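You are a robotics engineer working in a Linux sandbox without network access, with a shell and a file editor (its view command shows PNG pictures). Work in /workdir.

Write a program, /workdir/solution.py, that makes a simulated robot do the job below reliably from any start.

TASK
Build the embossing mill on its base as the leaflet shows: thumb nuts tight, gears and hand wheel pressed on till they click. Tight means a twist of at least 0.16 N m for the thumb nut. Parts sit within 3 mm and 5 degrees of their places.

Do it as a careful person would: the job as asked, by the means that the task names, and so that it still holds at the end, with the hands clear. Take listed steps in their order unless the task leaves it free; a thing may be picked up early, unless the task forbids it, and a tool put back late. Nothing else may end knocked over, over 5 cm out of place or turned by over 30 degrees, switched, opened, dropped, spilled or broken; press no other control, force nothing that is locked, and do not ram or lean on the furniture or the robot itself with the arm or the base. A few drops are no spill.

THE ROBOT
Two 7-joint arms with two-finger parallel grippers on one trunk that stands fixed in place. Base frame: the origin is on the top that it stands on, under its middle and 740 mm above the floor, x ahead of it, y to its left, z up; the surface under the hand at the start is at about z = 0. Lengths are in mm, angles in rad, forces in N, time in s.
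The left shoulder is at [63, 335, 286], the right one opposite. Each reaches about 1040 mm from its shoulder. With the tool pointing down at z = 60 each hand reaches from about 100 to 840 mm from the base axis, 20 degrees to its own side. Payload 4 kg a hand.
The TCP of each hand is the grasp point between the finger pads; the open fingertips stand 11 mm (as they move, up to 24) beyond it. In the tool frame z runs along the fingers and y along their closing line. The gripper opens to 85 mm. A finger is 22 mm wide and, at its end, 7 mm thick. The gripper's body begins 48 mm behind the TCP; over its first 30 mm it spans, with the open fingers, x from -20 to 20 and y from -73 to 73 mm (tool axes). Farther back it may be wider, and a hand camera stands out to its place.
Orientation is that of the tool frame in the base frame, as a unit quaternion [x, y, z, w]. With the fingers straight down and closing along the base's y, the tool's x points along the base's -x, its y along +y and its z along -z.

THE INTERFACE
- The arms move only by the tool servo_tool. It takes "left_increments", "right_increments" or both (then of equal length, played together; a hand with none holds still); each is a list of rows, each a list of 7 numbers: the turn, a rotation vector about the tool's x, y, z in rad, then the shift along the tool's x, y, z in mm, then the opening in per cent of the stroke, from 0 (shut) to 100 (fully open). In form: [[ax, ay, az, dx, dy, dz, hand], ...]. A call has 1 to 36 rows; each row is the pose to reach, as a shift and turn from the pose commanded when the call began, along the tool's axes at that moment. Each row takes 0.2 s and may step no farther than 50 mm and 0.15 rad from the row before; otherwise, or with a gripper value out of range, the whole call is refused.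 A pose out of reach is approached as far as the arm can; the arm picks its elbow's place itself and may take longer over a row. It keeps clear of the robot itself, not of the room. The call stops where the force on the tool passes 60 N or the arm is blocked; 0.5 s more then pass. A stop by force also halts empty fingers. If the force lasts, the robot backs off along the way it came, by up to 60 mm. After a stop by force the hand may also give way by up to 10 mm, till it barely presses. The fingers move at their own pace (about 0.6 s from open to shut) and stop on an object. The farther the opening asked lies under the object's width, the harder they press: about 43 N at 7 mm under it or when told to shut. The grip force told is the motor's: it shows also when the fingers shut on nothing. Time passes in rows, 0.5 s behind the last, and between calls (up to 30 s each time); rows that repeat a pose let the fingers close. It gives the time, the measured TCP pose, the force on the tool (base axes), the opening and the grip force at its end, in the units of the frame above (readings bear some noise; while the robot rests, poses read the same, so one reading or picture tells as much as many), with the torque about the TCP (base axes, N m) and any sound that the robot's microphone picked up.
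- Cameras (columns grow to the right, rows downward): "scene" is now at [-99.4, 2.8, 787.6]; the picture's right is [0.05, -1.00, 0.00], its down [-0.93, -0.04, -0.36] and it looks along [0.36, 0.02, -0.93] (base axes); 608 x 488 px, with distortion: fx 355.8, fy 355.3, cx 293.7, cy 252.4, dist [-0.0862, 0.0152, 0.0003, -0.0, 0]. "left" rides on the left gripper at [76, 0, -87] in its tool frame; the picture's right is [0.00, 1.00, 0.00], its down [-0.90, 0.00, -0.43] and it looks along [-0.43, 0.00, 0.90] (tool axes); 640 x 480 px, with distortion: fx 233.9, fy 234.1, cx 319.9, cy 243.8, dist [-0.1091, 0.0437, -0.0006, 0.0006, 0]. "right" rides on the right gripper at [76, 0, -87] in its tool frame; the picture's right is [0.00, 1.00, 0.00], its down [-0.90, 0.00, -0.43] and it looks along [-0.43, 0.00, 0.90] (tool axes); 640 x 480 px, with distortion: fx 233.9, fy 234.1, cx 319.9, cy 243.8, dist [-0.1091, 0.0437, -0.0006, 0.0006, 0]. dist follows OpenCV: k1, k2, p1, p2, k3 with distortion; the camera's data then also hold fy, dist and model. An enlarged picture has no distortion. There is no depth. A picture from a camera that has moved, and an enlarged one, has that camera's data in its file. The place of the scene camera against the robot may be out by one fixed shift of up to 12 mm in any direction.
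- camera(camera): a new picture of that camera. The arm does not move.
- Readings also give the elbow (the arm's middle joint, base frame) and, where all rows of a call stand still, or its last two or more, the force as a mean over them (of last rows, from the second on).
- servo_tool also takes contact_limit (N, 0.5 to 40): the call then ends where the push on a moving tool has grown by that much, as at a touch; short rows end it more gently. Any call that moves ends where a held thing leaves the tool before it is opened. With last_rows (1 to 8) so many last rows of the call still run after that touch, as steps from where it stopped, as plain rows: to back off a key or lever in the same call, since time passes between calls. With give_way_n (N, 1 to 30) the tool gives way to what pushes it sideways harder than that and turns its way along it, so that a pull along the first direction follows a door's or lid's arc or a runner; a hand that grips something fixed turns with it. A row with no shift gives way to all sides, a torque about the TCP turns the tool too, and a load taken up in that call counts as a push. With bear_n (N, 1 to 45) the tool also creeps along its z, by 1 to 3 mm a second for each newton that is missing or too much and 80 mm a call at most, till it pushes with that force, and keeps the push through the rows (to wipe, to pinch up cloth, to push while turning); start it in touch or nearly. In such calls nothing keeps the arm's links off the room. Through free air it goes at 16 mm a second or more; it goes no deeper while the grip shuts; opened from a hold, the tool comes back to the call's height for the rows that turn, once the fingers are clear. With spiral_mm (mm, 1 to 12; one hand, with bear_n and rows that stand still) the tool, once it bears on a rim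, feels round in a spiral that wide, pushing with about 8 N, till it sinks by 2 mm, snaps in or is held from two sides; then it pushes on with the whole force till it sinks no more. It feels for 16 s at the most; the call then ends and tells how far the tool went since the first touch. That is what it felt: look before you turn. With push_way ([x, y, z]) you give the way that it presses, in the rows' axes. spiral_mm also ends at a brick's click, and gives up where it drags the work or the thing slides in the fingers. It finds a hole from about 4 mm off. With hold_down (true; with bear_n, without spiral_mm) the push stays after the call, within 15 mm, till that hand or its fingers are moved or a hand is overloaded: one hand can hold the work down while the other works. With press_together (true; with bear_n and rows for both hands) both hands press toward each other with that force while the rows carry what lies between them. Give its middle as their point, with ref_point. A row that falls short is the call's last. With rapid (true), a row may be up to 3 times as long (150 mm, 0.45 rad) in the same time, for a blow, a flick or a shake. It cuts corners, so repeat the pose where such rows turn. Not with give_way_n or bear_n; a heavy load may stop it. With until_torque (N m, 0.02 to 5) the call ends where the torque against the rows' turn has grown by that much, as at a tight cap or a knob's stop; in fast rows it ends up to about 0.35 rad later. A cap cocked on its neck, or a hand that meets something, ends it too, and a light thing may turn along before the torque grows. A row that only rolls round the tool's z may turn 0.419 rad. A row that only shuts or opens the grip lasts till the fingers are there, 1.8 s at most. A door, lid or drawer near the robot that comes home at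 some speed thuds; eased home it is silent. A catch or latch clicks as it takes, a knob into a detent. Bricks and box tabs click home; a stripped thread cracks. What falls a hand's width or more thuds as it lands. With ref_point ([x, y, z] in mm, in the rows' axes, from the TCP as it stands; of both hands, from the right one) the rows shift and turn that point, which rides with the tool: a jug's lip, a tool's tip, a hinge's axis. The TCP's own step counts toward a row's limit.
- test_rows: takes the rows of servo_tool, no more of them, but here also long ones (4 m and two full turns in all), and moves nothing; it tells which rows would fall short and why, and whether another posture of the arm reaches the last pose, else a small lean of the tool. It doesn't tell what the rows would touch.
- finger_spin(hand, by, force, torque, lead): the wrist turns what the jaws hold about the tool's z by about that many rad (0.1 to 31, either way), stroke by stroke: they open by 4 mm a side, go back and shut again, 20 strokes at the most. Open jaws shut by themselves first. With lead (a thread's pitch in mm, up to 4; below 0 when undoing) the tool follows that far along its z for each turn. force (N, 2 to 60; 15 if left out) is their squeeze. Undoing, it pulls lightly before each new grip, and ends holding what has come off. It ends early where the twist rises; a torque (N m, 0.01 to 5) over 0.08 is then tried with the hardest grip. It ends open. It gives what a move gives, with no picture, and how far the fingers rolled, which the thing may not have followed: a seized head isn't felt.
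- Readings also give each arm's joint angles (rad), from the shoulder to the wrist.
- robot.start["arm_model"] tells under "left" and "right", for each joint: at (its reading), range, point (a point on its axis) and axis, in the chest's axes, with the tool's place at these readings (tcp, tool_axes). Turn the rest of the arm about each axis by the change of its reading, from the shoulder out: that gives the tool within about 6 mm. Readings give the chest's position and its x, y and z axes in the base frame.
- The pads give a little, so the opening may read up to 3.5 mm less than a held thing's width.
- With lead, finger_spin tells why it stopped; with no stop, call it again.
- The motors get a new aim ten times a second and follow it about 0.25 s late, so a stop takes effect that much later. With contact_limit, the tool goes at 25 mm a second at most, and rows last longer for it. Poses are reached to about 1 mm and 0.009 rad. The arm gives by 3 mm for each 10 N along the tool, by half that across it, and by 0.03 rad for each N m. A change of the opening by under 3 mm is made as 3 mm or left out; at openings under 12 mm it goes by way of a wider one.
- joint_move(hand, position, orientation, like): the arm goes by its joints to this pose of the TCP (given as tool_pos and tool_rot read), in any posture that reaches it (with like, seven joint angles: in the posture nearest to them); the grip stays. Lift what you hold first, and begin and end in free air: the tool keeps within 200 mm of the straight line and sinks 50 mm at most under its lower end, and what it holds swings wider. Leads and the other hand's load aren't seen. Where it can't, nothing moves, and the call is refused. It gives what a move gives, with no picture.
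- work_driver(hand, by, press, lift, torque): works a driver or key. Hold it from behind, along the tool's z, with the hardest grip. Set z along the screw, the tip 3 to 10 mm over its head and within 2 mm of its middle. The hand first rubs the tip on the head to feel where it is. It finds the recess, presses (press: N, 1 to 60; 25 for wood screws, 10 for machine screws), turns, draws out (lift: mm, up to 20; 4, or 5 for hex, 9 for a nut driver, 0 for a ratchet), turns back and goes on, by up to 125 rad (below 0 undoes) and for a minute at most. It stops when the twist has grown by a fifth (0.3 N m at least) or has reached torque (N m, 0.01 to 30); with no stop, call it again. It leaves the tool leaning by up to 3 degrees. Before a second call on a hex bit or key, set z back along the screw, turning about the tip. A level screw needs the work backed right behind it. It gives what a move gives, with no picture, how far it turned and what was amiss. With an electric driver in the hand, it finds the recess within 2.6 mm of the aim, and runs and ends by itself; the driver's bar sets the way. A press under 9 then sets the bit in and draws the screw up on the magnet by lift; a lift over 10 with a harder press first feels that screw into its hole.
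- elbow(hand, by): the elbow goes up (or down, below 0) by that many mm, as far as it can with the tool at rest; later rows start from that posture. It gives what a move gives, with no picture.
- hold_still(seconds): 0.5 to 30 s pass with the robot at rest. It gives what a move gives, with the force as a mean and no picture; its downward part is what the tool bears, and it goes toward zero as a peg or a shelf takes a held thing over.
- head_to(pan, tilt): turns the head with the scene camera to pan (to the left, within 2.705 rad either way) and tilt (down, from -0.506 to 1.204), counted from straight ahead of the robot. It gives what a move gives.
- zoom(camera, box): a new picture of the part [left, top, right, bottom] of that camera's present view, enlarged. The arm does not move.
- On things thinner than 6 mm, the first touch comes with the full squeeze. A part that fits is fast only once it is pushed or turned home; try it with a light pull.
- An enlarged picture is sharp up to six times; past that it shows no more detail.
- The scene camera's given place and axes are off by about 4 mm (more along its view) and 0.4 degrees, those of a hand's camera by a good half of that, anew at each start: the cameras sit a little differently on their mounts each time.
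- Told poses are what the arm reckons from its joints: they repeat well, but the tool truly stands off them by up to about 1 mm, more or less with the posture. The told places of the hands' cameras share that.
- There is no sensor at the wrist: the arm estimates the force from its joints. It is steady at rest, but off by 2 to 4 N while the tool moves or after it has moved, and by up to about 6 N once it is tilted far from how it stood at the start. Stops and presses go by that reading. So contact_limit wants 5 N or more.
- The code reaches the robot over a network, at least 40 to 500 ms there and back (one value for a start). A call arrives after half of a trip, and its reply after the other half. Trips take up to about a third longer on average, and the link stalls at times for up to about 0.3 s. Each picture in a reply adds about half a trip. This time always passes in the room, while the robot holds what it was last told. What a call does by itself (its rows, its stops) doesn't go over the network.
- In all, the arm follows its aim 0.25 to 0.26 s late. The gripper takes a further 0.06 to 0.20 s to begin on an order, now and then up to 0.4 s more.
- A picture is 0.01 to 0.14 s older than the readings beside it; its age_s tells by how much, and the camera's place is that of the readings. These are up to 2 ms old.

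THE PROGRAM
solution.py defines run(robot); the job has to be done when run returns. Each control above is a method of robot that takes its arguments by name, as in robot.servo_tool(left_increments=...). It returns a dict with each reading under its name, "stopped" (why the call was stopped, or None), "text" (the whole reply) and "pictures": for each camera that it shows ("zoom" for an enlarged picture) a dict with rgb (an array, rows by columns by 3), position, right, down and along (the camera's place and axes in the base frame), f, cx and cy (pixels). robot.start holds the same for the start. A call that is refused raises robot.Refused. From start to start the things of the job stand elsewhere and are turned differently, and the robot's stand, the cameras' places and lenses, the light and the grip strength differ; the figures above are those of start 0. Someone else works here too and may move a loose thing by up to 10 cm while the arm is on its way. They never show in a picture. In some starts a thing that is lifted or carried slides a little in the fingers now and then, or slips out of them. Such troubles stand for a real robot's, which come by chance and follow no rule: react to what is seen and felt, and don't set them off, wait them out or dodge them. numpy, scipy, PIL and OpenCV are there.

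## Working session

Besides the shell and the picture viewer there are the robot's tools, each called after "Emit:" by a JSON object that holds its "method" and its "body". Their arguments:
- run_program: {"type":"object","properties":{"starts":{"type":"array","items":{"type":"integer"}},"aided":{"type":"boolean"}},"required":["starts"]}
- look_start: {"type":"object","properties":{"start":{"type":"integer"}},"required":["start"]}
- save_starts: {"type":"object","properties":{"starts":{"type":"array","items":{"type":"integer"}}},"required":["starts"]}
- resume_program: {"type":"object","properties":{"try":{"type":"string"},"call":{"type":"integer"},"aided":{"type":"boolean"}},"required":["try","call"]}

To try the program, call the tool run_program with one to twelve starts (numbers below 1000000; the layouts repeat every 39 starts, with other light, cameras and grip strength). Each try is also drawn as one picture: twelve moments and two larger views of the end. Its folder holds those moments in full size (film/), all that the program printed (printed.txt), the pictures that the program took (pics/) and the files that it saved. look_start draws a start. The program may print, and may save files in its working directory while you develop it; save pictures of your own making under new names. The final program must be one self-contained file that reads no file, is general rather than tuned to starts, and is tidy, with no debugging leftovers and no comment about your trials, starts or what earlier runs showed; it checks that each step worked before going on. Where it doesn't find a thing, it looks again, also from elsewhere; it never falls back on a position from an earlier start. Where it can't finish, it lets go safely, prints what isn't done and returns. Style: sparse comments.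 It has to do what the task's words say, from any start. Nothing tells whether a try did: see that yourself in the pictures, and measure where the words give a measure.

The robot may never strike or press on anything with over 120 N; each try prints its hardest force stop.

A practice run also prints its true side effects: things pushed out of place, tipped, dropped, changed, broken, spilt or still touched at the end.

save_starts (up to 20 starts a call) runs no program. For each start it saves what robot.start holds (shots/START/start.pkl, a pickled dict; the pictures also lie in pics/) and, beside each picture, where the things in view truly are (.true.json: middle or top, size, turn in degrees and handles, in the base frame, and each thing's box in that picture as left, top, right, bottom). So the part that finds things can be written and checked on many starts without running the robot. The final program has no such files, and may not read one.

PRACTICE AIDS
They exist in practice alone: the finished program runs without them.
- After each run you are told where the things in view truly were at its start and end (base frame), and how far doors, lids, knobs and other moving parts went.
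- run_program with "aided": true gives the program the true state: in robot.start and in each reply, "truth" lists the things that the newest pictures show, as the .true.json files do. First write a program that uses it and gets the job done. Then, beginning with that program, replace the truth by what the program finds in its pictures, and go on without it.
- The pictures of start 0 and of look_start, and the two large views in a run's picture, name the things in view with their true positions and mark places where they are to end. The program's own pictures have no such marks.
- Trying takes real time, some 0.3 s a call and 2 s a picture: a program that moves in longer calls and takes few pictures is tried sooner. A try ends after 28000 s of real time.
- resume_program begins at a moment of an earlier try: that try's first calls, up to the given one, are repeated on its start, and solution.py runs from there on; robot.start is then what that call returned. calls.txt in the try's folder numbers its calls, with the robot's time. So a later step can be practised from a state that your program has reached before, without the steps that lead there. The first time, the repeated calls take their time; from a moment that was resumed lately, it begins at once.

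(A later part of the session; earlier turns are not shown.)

```bash
cd /workdir; cat src/85_fit.py src/60_world.py
```

```text
# ---------------------------------------------------------------- seating a part

class Fitting:
    """Slides the held part onto its seat; heights count from there, along the way it comes in."""

    def __init__(self, plan, seat):
        self.plan, self.seat, self.arm, self.thing, self.kind = plan, seat, plan.arm, plan.thing, plan.thing.kind
        self.world, self.place, self.felt = plan.arm.world, plan.arm.world.mill @ seat, np.inf

    @property
    def axis(self):
        return self.place[:3, 2]

    @property
    def height(self):
        return (inv(self.place) @ self.arm.tool @ self.arm.held @ inv(self.plan.twin))[2, 3]

    def tool_at(self, height):
        return self.place @ shift(0, 0, height) @ self.plan.twin @ inv(self.arm.held)

    def sight_seat(self):
        """The seat as this hand sees it from here, which takes out the arm's own small errors."""
        view = self.arm.look(carry(self.world.mill, BASE.shape.corners), mill=False)
        others = self.world.built[1:] + [self.thing.body]
        mill = fit_pose([view], BASE.shape, self.world.mill, [1, 1, 0.7, 0.002, 0.002, 0.004], [2.5, 2, 1.5, 1, 0.6], others=others)
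        self.place = mill @ self.seat

    def advance(self, target, slack, step, force):
        """Goes down to the target, feeling round for the way where the part stands on an edge above the slack."""
        for feel in (True, True, False):
            if self.height > target + 1:
                free = self.height > self.kind.entry + 1
                goal = self.tool_at(target) if free else shift(self.axis * (target - self.height)) @ self.arm.tool
                self.arm.straight(*[self.tool_at(self.kind.entry + 0.5)] * bool(free), goal, step=step, contact_limit=force)
            if self.height < slack:
                return True
            if feel:
                self.arm.press(-self.axis, 9, spiral_mm=3)
        return False

    def enter(self):
        end, slack = self.plan.release + 0.4, max(self.plan.release, self.kind.drop) + 2.5
        first = max(end, self.kind.entry - 20)
        return self.advance(first, max(first + 2.5, slack), 4, 8) and self.advance(end, slack, 45, 15)

    def withdraw(self):
        return self.axis * (self.kind.entry + HOVER - self.height)

    def offset(self):
        """How far from its seat the part is seen to be."""
        shape, thing, found = self.kind.shape, self.thing, []
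        view = self.arm.look(thing.surround(1.4), mill=False)
        others, seated = [body for body in self.world.built if body[1] is not thing.pose], self.place @ self.plan.twin
        for height in (0, 4, 9, 15):
            pose = fit_pose([view], shape, shift(self.axis * height) @ seated, [1, 1, 2, 0.02, 0.02, 0.01], [2.5, 2, 1.5, 1, 0.6], self.place, others)
            found.append((edge_score(view, shape, pose, others)[0] - 0.04 * (height > 0), pose))
        score, pose = max(found, key=lambda f: f[0])
        return score, inv(self.place) @ pose @ inv(self.plan.twin)

    def seen_within(self, height):
        score, offset = self.offset()
        return score > 0.48 and norm(offset[:2, 3]) < 3 and -5 < offset[2, 3] < height

    def landed(self):
        """Whether a part that has left the fingers over its seat has slid on by itself."""
        tool, entry = self.arm.tool, self.kind.entry
        if self.height < entry - 6 and apart(tool, self.tool_at(self.height)) < 6:
            return True
        return apart(tool, self.tool_at(entry)) < 40 and self.seen_within(THREAD + 4)

    def adapt(self):
        """Fits the plan to how the part really sits in the fingers."""
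        plan, grasp, drop = self.plan, self.plan.grasp._replace(pose=inv(self.arm.held)), self.kind.drop + 3
        if apart(grasp.pose, plan.grasp.pose) > 2.5 or angle(grasp.pose, plan.grasp.pose) > 0.05:
            planner, twins = Planner(self.arm, self.thing), [T for T in self.kind.twins if angle(T, plan.twin) < 0.4]
            cost, _, twin, release = planner.placing(grasp, planner.places(grasp, [plan.seat], twins, drop), self.kind.entry, drop)
            if cost == np.inf:
                raise Trouble(f'the {self.kind.name} has slid too far in the fingers')
            self.plan = plan._replace(grasp=grasp, twin=twin, release=release)

    def insert(self):
        arm, kind, free = self.arm, self.kind, False
        self.adapt()
        for _ in range(4):
            if not free:
                arm.travel(self.tool_at(kind.entry + HOVER), [self.tool_at(self.plan.release)])
            arm.sight_load()
            self.adapt()
            self.sight_seat()
            over, near, down = (self.tool_at(height) for height in (kind.entry + HOVER, kind.entry + 5, self.plan.release))
            if free := arm.router().follow(arm.q, line(arm.tool, over, down), 7) is not None:
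                arm.straight(over, near, settle=1)
                if self.enter():
                    return
                arm.straight(shift(self.withdraw()) @ arm.tool, settle=1)
        raise Trouble(f'the {kind.name} does not go onto its seat')

    def pushes(self):
        """Openings and tool poses that bring the fingertips near the middle of the part's face, as the tool is turned and otherwise."""
        arm, shape, seat = self.arm, self.kind.shape, self.world.mill @ self.seat
        face = shape.solids[0].hi[2] if self.kind.round else shape.box.hi[2]
        others = [seat @ turn(Z * roll) @ turn(Y * (pi + tilt)) for roll in spaced(0, 2 * pi, 0.4) for tilt in (0, 0.4, -0.4, 0.75, -0.75)]
        for T in [arm.tool] + sorted((T for T in others if T[2, 2] < 0.05), key=lambda T: angle(T, arm.tool) + T[:3, 2] @ self.axis):
            turned, found, obstacles = frame(T[:3, :3]), [], arm.obstacles()
            for gap, x, y in itertools.product((16, 24, 0), (0, 3, -3, 6, -6), (0, 3, -3, 6, -6)):
                tips = carry(turned, [(side, 0, fingertip(gap)) for side in (-11, 11)])
                leading = np.average(tips, 0, np.exp(-tips @ self.axis))
                aside = np.cross(self.axis, np.cross(carry(turned, (x, y, 0)), self.axis))
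                pose = shift(carry(seat, (face + 3.5) * Z) - leading + aside) @ turned
                room = min(sweep_room(hand_shape(gap).skin, [shift(self.axis * h) @ pose for h in (0, 6, 12, 20, 28)], obstacles, 5))
                on_shaft_end = self.kind.round * max(6 - np.hypot(x, max(gap / 2 - abs(y), 0)), 0)
                if room > 1:
                    cost = np.hypot(x, y) / 3 + 0.4 * on_shaft_end + 3 * max(2.2 - room, 0) + 0.02 * abs(gap - 16)
                    found.append((cost, gap, self.place @ inv(seat) @ pose))
            for _, gap, pose in sorted(found, key=lambda f: f[0])[:4:2]:
                clear = shift(self.axis * (max(shape.box.hi[2], self.kind.entry) - 6)) @ pose
                if self.direct(clear, pose) or len(arm.options(clear, [pose], obstacles)[0]):
                    yield gap, clear, pose

    def back(self, clear):
        return shift(self.axis * max((clear - self.arm.tool)[:3, 3] @ self.axis, 0)) @ self.arm.tool

    def direct(self, clear, pose):
        """Whether the hand can go over to the push as it stands, with the elbow free."""
        arm = self.arm
        return angle(arm.tool, pose) < 0.05 and arm.router().follow(arm.q, line(arm.tool, self.back(clear), clear, pose)) is not None

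    def push(self, gap, clear, pose):
        arm = self.arm
        if self.direct(clear, pose):
            arm.straight(self.back(clear), clear)
            arm.grip(gap)
        else:
            arm.travel(clear, [pose], gap)
        arm.straight(shift(self.axis * -2) @ pose, step=5, contact_limit=7)
        self.bear()
        self.felt = distances(carry(arm.tool, hand_shape(gap).skin), [(self.kind.shape, self.place @ self.plan.twin)], 20).min()
        for _ in range(3):
            if arm.straight(self.back(clear), settle=1, contact_limit=20):
                break

    def bear(self):
        self.arm.press(-self.axis, 10)

    def home(self):
        """Whether the part was felt or is seen on its seat."""
        return abs(self.felt) < 2.3 or (not 0 < self.felt < 8 and self.seen_within(2.8))

    def stays(self):
        """Whether a part that is not found to be home had better be left as it is, like one that the posts run through."""
        return bool(self.kind.shape.cuts)

    def finish(self):
        self.arm.let_go(self.withdraw())
        if self.home():
            return True
        for push in itertools.islice(self.pushes(), 4):
            with excused():
                self.push(*push)
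            if self.home():
                return True
        return False

    def run(self):
        try:
            self.insert()
        except Slipped:
            if not self.landed():
                raise
        self.thing.seat = self.seat
        self.thing.pose = self.world.mill @ self.seat @ self.plan.twin
        self.arm.load = None
        if self.finish():
            return True
        if self.stays():
            return False
        self.thing.seat = None
        raise Trouble(f'the {self.kind.name} is not on its seat')


class Screwing(Fitting):
    tight = False

    def enter(self):
        """A nut that is on its post stops where the thread begins."""
        return self.advance(1.5, THREAD + 3, 3, 6) and self.height > THREAD / 2

    @property
    def square(self):
        """Whether the fingers hold the nut so that they can spin it."""
        grasp = inv(self.arm.held)
        tips = carry(grasp, fingertip(self.arm.gap) * Z)
        return self.arm.gap > self.plan.grasp.width - 4 and grasp[2, 2] < -0.9993 and norm(tips[:2]) < 3 and 3 < tips[2] < 11

    def take_square(self):
        width, found = self.plan.grasp.width, []
        grasp = Grasp(0, shift(0, 0, NUT.bare + fingertip(width)) @ upright(0), width)
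        for arm in (self.arm, self.arm.other):
            planner = Planner(arm, self.thing)
            cost, _, twin, _ = planner.placing(grasp, planner.places(grasp, [self.plan.seat], NUT.twins, 0), NUT.entry, 0)
            found.append((cost + 2 * arm.parked, arm, twin))
        cost, arm, twin = min(found, key=lambda f: f[0])
        if cost == np.inf:
            raise Trouble('no hand can spin the nut')
        self.arm, self.plan, arm.held = arm, self.plan._replace(grasp=grasp, twin=twin), inv(grasp.pose)
        arm.other.park()
        arm.travel(self.tool_at(NUT.entry + HOVER), [self.tool_at(0)], width + 12)
        self.sight_seat()
        arm.straight(self.tool_at(NUT.entry + HOVER), self.tool_at(THREAD), contact_limit=9)
        arm.grip(width - 11)

    def spin(self, by):
        """Turns the nut on; tells whether it met the twist."""
        reply = self.arm.link('finger_spin', hand=self.arm.side, by=by, lead=PITCH, torque=TWIST)
        self.arm.opening = self.arm.gap
        return 'twist' in str(reply['stopped'])

    def screw(self):
        self.arm.press(-self.axis, 5)
        self.tight = any(self.spin(4 * pi) and self.spin(pi / 2) for _ in range(7))
        self.arm.straight(shift(self.withdraw()) @ self.arm.tool, settle=1)

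    def home(self):
        return self.tight and super().home()

    def stays(self):
        return self.tight or self.seen_within(THREAD + 4)

    def finish(self):
        if self.square:
            self.screw()
        else:
            self.arm.let_go(self.withdraw())
        for _ in range(3):
            if self.home():
                return True
            if not self.stays():
                break
            with excused():
                self.take_square()
                self.screw()
        return self.home()


class Clicking(Fitting):
    """The grip only slides the part on; the fingertips then push on its face till it clicks."""

    def __init__(self, plan, seat):
        super().__init__(plan, seat)
        self.clicks = self.arm.link.clicks

    def enter(self):
        return self.advance(0, 5, 4, 8)

    def home(self):
        return self.arm.link.clicks > self.clicks

    def stays(self):
        return self.felt > -4

    def bear(self):
        for force in (24, 35, 45):
            if not self.home():
                self.arm.press(-self.axis, force)
        if not self.home():
            self.arm.straight(shift(self.axis * -3) @ self.arm.tool, step=0.5, settle=2, contact_limit=10)


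FITTINGS = {NUT: Screwing, YELLOW_GEAR: Clicking, BLUE_GEAR: Clicking, WHEEL: Clicking}


# ---------------------------------------------------------------- what stands where

WELL_SEEN = 1.15


class Thing:
    def __init__(self, kind, pose, eye=None):
        self.kind, self.pose, self.eye = kind, pose, eye
        self.seat, self.score, self.sure = None, 0.0, 5.0

    @property
    def body(self):
        return self.kind.shape, self.pose

    @property
    def middle(self):
        return carry(self.pose, self.kind.shape.mid)

    @property
    def points(self):
        return carry(self.pose, self.kind.shape.skin)

    def surround(self, scale):
        return self.middle + scale * (carry(self.pose, self.kind.shape.corners) - self.middle)

    def overlap(self, bodies):
        return -distances(np.vstack([self.points, self.middle]), bodies, 1).min()

    def pierced_by(self, bodies):
        return any(distances(carry(pose, shape.solids[0].skin(6)), [self.body], 1).min() < -5 for shape, pose in bodies)

    def same_as(self, other):
        return np.abs(distances(self.points[::7], [other.body], 9)).mean() < 1.5

    def in_line_with(self, other):
        """The share of this thing's picture that the other one covers, in front of it or behind."""
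        beyond = self.eye + 2 * (self.points[::5] - self.eye)
        return other.kind.shape.hides(carry(inv(other.pose), beyond), carry(inv(other.pose), self.eye), 0).mean()

    def orient(self, views, earlier, upset=True):
        """Of the poses that look alike but for the part's mark, takes the one in which that shows, and showed earlier."""
        mark = self.kind.mark
        poses = [T for T in self.pose @ mark.mistakes if upset or not self.kind.rest_of(T)] if mark else []
        if len(poses) > 1:
            votes = [sum(mark.shown(view, T) for view in views) +
                     sum(t.sure for t in earlier if (T[:3, :3] @ mark.axis) @ t.pose[:3, :3] @ mark.axis > 0.7) for T in poses]
            votes[0] += 0.2
            self.pose, self.sure = poses[int(np.argmax(votes))], min(np.ptp(sorted(votes)[-2:]), 6)


def lying(views, kind, pose, spread, others=()):
    """The pose of a thing on the bench, moved onto its edges."""
    reaches = [r for r in (6, 4, 2.5) if r <= spread] + [2, 1.5, 1, 0.7]
    return fit_pose(views, kind.shape, pose, [spread, spread, 0.6, 0.003, 0.003, 0.15], reaches, others=others)


def leaning(views, kind, pose):
    """The same for a thing that may be tilted or propped up."""
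    pose = fit_pose(views, kind.shape, pose, [3, 3, 4, 0.1, 0.1, 0.1], [5, 4, 3, 2.5, 2, 1.5, 1, 0.7])
    sunk = -carry(pose, kind.shape.corners)[:, 2].min()
    return lying(views, kind, shift(0, 0, sunk) @ pose, 2) if sunk > 2 else pose


def base_in(view, guess):
    """The base's pose by one view alone, and how well it fits; the search widens while that is poor."""
    found = []
    for radius, count in ((0, 1), (7, 4), (14, 8), (22, 12)):
        for T in rolls(Z, count):
            pose = fit_pose([view], BASE.shape, guess @ shift(radius * T[:3, 0]), [10, 10, 4, 0.008, 0.008, 0.02], [9, 7, 5, 4, 3, 2, 1.5, 1, 0.6])
            found.append((edge_score(view, BASE.shape, pose)[0], pose))
        score, pose = max(found, key=lambda f: f[0])
        if radius and score > 0.55:
            break
    return score, pose


def hand_eye(views, mill):
    """The correction of the camera's seat and the base's pose that bring the views to agree, if three of them do."""
    start = shift(*mill[:2, 3], 0) @ turn(Z * rotvec(mill)[2])
    sigma = np.array([12, 12, 0.4, 0.001, 0.001, 0.03, 3, 3, 4, 0.006, 0.006, 0.006])

    def expected(view, x):
        return view.told @ inv(nudge(x[6:])) @ inv(view.told) @ start @ nudge(x[:6])

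    def miss(view, pose, x):
        local, change = carry(inv(view.told) @ pose, 40 * Z), inv(view.told) @ pose @ inv(expected(view, x)) @ view.told
        return np.r_[(carry(change, local) - local) / (0.6, 0.6, 0.8), rotvec(change) / 0.002]

    seen = [(view, *base_in(view, start)) for view in views]
    good = [(view, pose) for view, score, pose in seen if score > max(0.45, 0.8 * max(s[1] for s in seen))]
    x = sigma * least_squares(lambda u: np.concatenate([u] + [miss(*g, u * sigma) for g in good]), 0 * sigma, loss='soft_l1', f_scale=2).x
    if sum(np.abs(miss(*g, x)).max() < 4 for g in good) >= 3:
        return nudge(x[6:]), start @ nudge(x[:6])


class World:
    def __init__(self, pan):
        self.mast, self.room, self.furniture, self.things, self.memory, self.upset = mast(pan), [], [], [], [], set()
        self.mill, self.bench = np.eye(4), np.array([[0, -420], [580, 420]])

    def over_bench(self, points, margin=0.0):
        local = carry(inv(self.mill), points)[..., :2]
        return ((local > self.bench[0] + margin) & (local < self.bench[1] - margin)).all(-1)

    @property
    def loose(self):
        return [t for t in self.things if t.seat is None]

    @property
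    def built(self):
        return [(BASE.shape, self.mill)] + [t.body for t in self.things if t.seat is not None]

    @property
    def fixed(self):
        return self.furniture + self.mast[:1] + self.built

    def spots(self, step, margin):
        return carry(self.mill, [(x, y, 10) for x in spaced(*self.bench[:, 0] + (margin, -margin), step)
                                 for y in spaced(*self.bench[:, 1] + (margin, -margin), step)])

    def known(self, kind):
        return [t for t in self.loose if t.kind is kind]

    def forget(self, thing):
        self.things = [t for t in self.things if t is not thing]

    def wanted(self, kind):
        return sum(len(seats) for k, seats in STEPS if k is kind) - sum(t.kind is kind and t.seat is not None for t in self.things)

    def obstacles(self, but=None):
        return self.room + self.mast + self.furniture + [(BASE.shape, self.mill)] + [t.body for t in self.things if t is not but]

    def base_shown(self, view):
        colours = Colours(view, self.over_bench)
        found = []
        for _, pose in colours.matches(BASE, np.eye(4), 300 * X, 500)[:4]:
            pose = fit_pose([view], BASE.shape, pose, [8, 8, 8, 0.005, 0.005, 0.1], [8, 6, 4, 3, 2])
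            found.append((colours.score(BASE, pose)[0] + 2 * edge_score(view, BASE.shape, pose)[0], pose))
        score, pose = max(found, key=lambda f: f[0], default=(0, None))
        return pose if score > 1.7 else None

    def face_triangle(self, views):
        patch = (TRIANGLE + TRIANGLE.mean(0)) / 2
        redness = [max(shades(v.sample(v.project(carry(self.mill @ T, patch))[None]))[..., 1].mean() for v in views) for T in HALF_TURN]
        self.mill = self.mill @ HALF_TURN[int(np.argmax(redness))]

    def find_room(self, view):
        """The bench's edges, the walls behind it and beside the gears, and the leaflet that leans behind the mill."""
        self.bench = np.array([[-500, -900], [700, 900]])
        known = Colours(view, self.over_bench).free(0)
        bare = Colours(view, functools.partial(self.over_bench, margin=330)).fits['bench'] * known
        blue = cv2.erode(np.uint8(bare > 0.8), np.ones((3, 3), np.uint8))
        _, labels, stats, _ = cv2.connectedComponentsWithStats(blue)
        rows, columns = np.nonzero(np.isin(labels, 1 + np.flatnonzero(stats[1:, 4] > 0.15 * stats[1:, 4].max())))
        spots = carry(inv(self.mill), view.ground(np.c_[columns, rows], self.mill[2, 3]))[:, :2]
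        (front, right), (back, left) = np.percentile(spots, [0.15, 99.85], axis=0) + [[-5], [5]]
        # Glare can bleach the end that no wall shades.
        self.set_room(np.array([[front, right], [back, max(left, -right - 10)]]))
        rim = np.array([(0, y, 0) for y in spaced(-205, 205, 10)] + [(0, y, z) for y in (-210, 210) for z in spaced(5, 125, 6)])
        out = np.where(rim[:, 2:] == 0, -Z, np.sign(rim[:, 1:2]) * Y)
        bare += 0.5 * (1 - known)

        def contrast(T):
            pixels = np.float32(view.project(carry(T, [rim + 6 * out, rim - 6 * out])))
            return np.subtract(*cv2.remap(bare, pixels, None, cv2.INTER_LINEAR).mean(1))

        places = [self.mill @ shift(x, y, 0) @ turn(Y * pi / 6) for x in range(200, 320, 4) for y in range(-160, 161, 4)]
        self.furniture = [(LEAFLET, max(places, key=contrast))]

    def set_room(self, bench):
        self.bench = (front, right), (back, left) = bench
        walls = [((back, back + 500), 2000, 2000), (2000, (right - 500, right), 2000)]
        next_bench = [((200, back), (left + 40, 2000), (0, 290)), ((front, back), (left + 20, 2000), (0, 60))]
        self.room = [(block(*bounds), self.mill) for bounds in walls + next_bench]

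    def guesses(self, colours, kind, near, reach):
        """Poses worth a closer fit."""
        return [pose for pose in self.placings(colours, kind, near, reach) if norm((carry(pose, kind.shape.mid) - near)[:2]) < reach
                and np.greater(colours.score(kind, pose), (0.15, 0.3)).all()]

    def placings(self, colours, kind, near, reach):
        """Where the part's colour shows, and where it was before; a kind that has been upset may lie any way up."""
        ways = None if kind in self.upset else 1
        for rest, level in itertools.product(kind.rests[:ways], kind.levels[:ways]):
            for _, pose in colours.matches(kind, shift(0, 0, level) @ rest, near, reach)[:self.wanted(kind) + 2]:
                middle = shift(carry(pose, kind.shape.mid))
                yield from [middle @ T @ inv(middle) @ pose for T in HALF_TURN] if kind.rest_of(rest) else [pose @ T for T in kind.lookalikes]
        for thing in self.known(kind):
            errors = np.array(kind.levels) - carry(thing.pose, kind.shape.corners)[:, 2].min()
            yield from (shift(0, 0, min(errors, key=abs) * (np.abs(errors).min() < 3)) @ thing.pose @ T for T in kind.lookalikes)

    def appraise(self, colours, views, kind, pose):
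        """The thing at this pose, if it is clear enough; less will do where more than one viewpoint agrees."""
        thing = Thing(kind, kind.righted(pose), views[0].eye)
        earlier = [t for t in self.memory if t.kind is kind and norm(t.middle - thing.middle) < 0.35 * kind.shape.radius]
        thing.orient(views, earlier[-1:], kind in self.upset)
        pose = thing.pose
        (colour, share), edges = colours.score(kind, pose), np.mean([edge_score(view, *thing.body)[0] for view in views])
        lowest, upended = thing.points[:, 2].min(), kind.rest_of(pose) > 0
        flat = max((rest @ T)[2, :3] @ pose[2, :3] for rest in kind.rests for T in kind.twins) > 0.9998 and lowest < kind.levels[0] + 4
        thing.score = (colour + edges) * min(1, 0.4 + 0.7 * share) - 0.12 * (not flat) / len(views) - 0.03 * upended + 0.05 * min(lowest + 1, 0)
        if min(colour, edges) < 0.3 or lowest < -4 or thing.overlap(self.fixed) > 4.4 or thing.pierced_by(self.built):
            return None
        if len(views) > 1:
            return thing if edges > 0.42 else None
        if any(thing.same_as(t) and norm(t.eye - thing.eye) > 30 for t in self.known(kind)):
            return thing if thing.score > 0.7 else None
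        return thing if thing.score > (1.1 if upended or not flat else 0.85) and lowest < kind.levels[0] + 4 else None

    def candidates(self, colours, near, reach):
        views = [colours.view]
        for kind in (k for k, _ in STEPS if self.wanted(k)):
            for guess in self.guesses(colours, kind, near, reach):
                pose = lying(views, kind, guess, 4)
                yield self.appraise(colours, views, kind, pose)
                if kind in self.upset and reach < 300:
                    yield self.appraise(colours, views, kind, leaning(views, kind, pose))

    def accept(self, found, stale):
        """Takes in the best of the things that were found, as far as they go together."""
        seen = []
        for thing in sorted(filter(None, found), key=lambda t: -t.score):
            room = sum(t.kind is thing.kind for t in seen) < self.wanted(thing.kind)
            if room and thing.overlap([t.body for t in seen]) < 3 and all(thing.in_line_with(t) < 0.6 for t in seen):
                seen.append(thing)
        keep = [t for t in self.things if t.seat is not None or (t not in stale and t.overlap([s.body for s in seen]) < 3)]
        self.things, self.memory = keep + seen, self.memory + seen
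        return seen

    def update(self, views, near, reach):
        """Takes in the loose things that the views show within reach of a place."""
        found, stale = [], []
        for view in views:
            colours = Colours(view, functools.partial(self.over_bench, margin=8))
            found += self.candidates(colours, near, reach)
            stale += [t for t in self.loose if norm((t.middle - near)[:2]) < reach - 10 and colours.score(t.kind, t.pose)[1] > 0.7]
        return self.accept(found, stale)

    def trace(self, views, kind, near, reach):
        """Takes in the things of a kind, however they lean or perch, from views that were taken side by side."""
        view, colours = views[0], Colours(views[0], self.over_bench)
        clear = [t for t in self.loose if t.kind is not kind and t.score > WELL_SEEN]
        others = [t.body for t in clear] + self.fixed + view.blockers
        points, pixels = relief(views)
        coloured = cv2.dilate(colours.fits[kind.colour], np.ones((5, 5)))[pixels[:, 1], pixels[:, 0]] > 0.5
        points = points[coloured & (points[:, 2] > 5) & self.over_bench(points)]
        points = points[distances(points, others, 4) > 3.5]
        guesses = self.guesses(colours, kind, near, reach)
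        starts = [shift(unit(view.eye - pose[:3, 3]) * 8) @ pose for pose in guesses]
        for cluster, middle in itertools.islice(clusters(points, kind.shape.radius), self.wanted(kind) + 2):
            tried = []
            for pose in wrap(kind.shape, cluster, middle - 5 * Z):
                thing = Thing(kind, pose)
                if len(tried) < 8 and thing.points[:, 2].min() > -7 and not any(map(thing.same_as, tried)) and thing.overlap(others) < 9:
                    tried.append(thing)
            starts += [t.pose @ T for t in tried for T in kind.lookalikes[:1 if kind.round else 2]]
        poses = [lying(views, kind, pose, 4) for pose in guesses] + [leaning(views, kind, pose) for pose in starts]
        found = [t for t in (self.appraise(colours, views, kind, pose) for pose in poses) if t and t.overlap(others) < 6]
        found = [t for t in found if t.score > WELL_SEEN or all(t.in_line_with(other) < 0.6 for other in clear)]
        return self.accept(found, [t for t in self.known(kind) if any(t.in_line_with(other) > 0.3 for other in found)])
```

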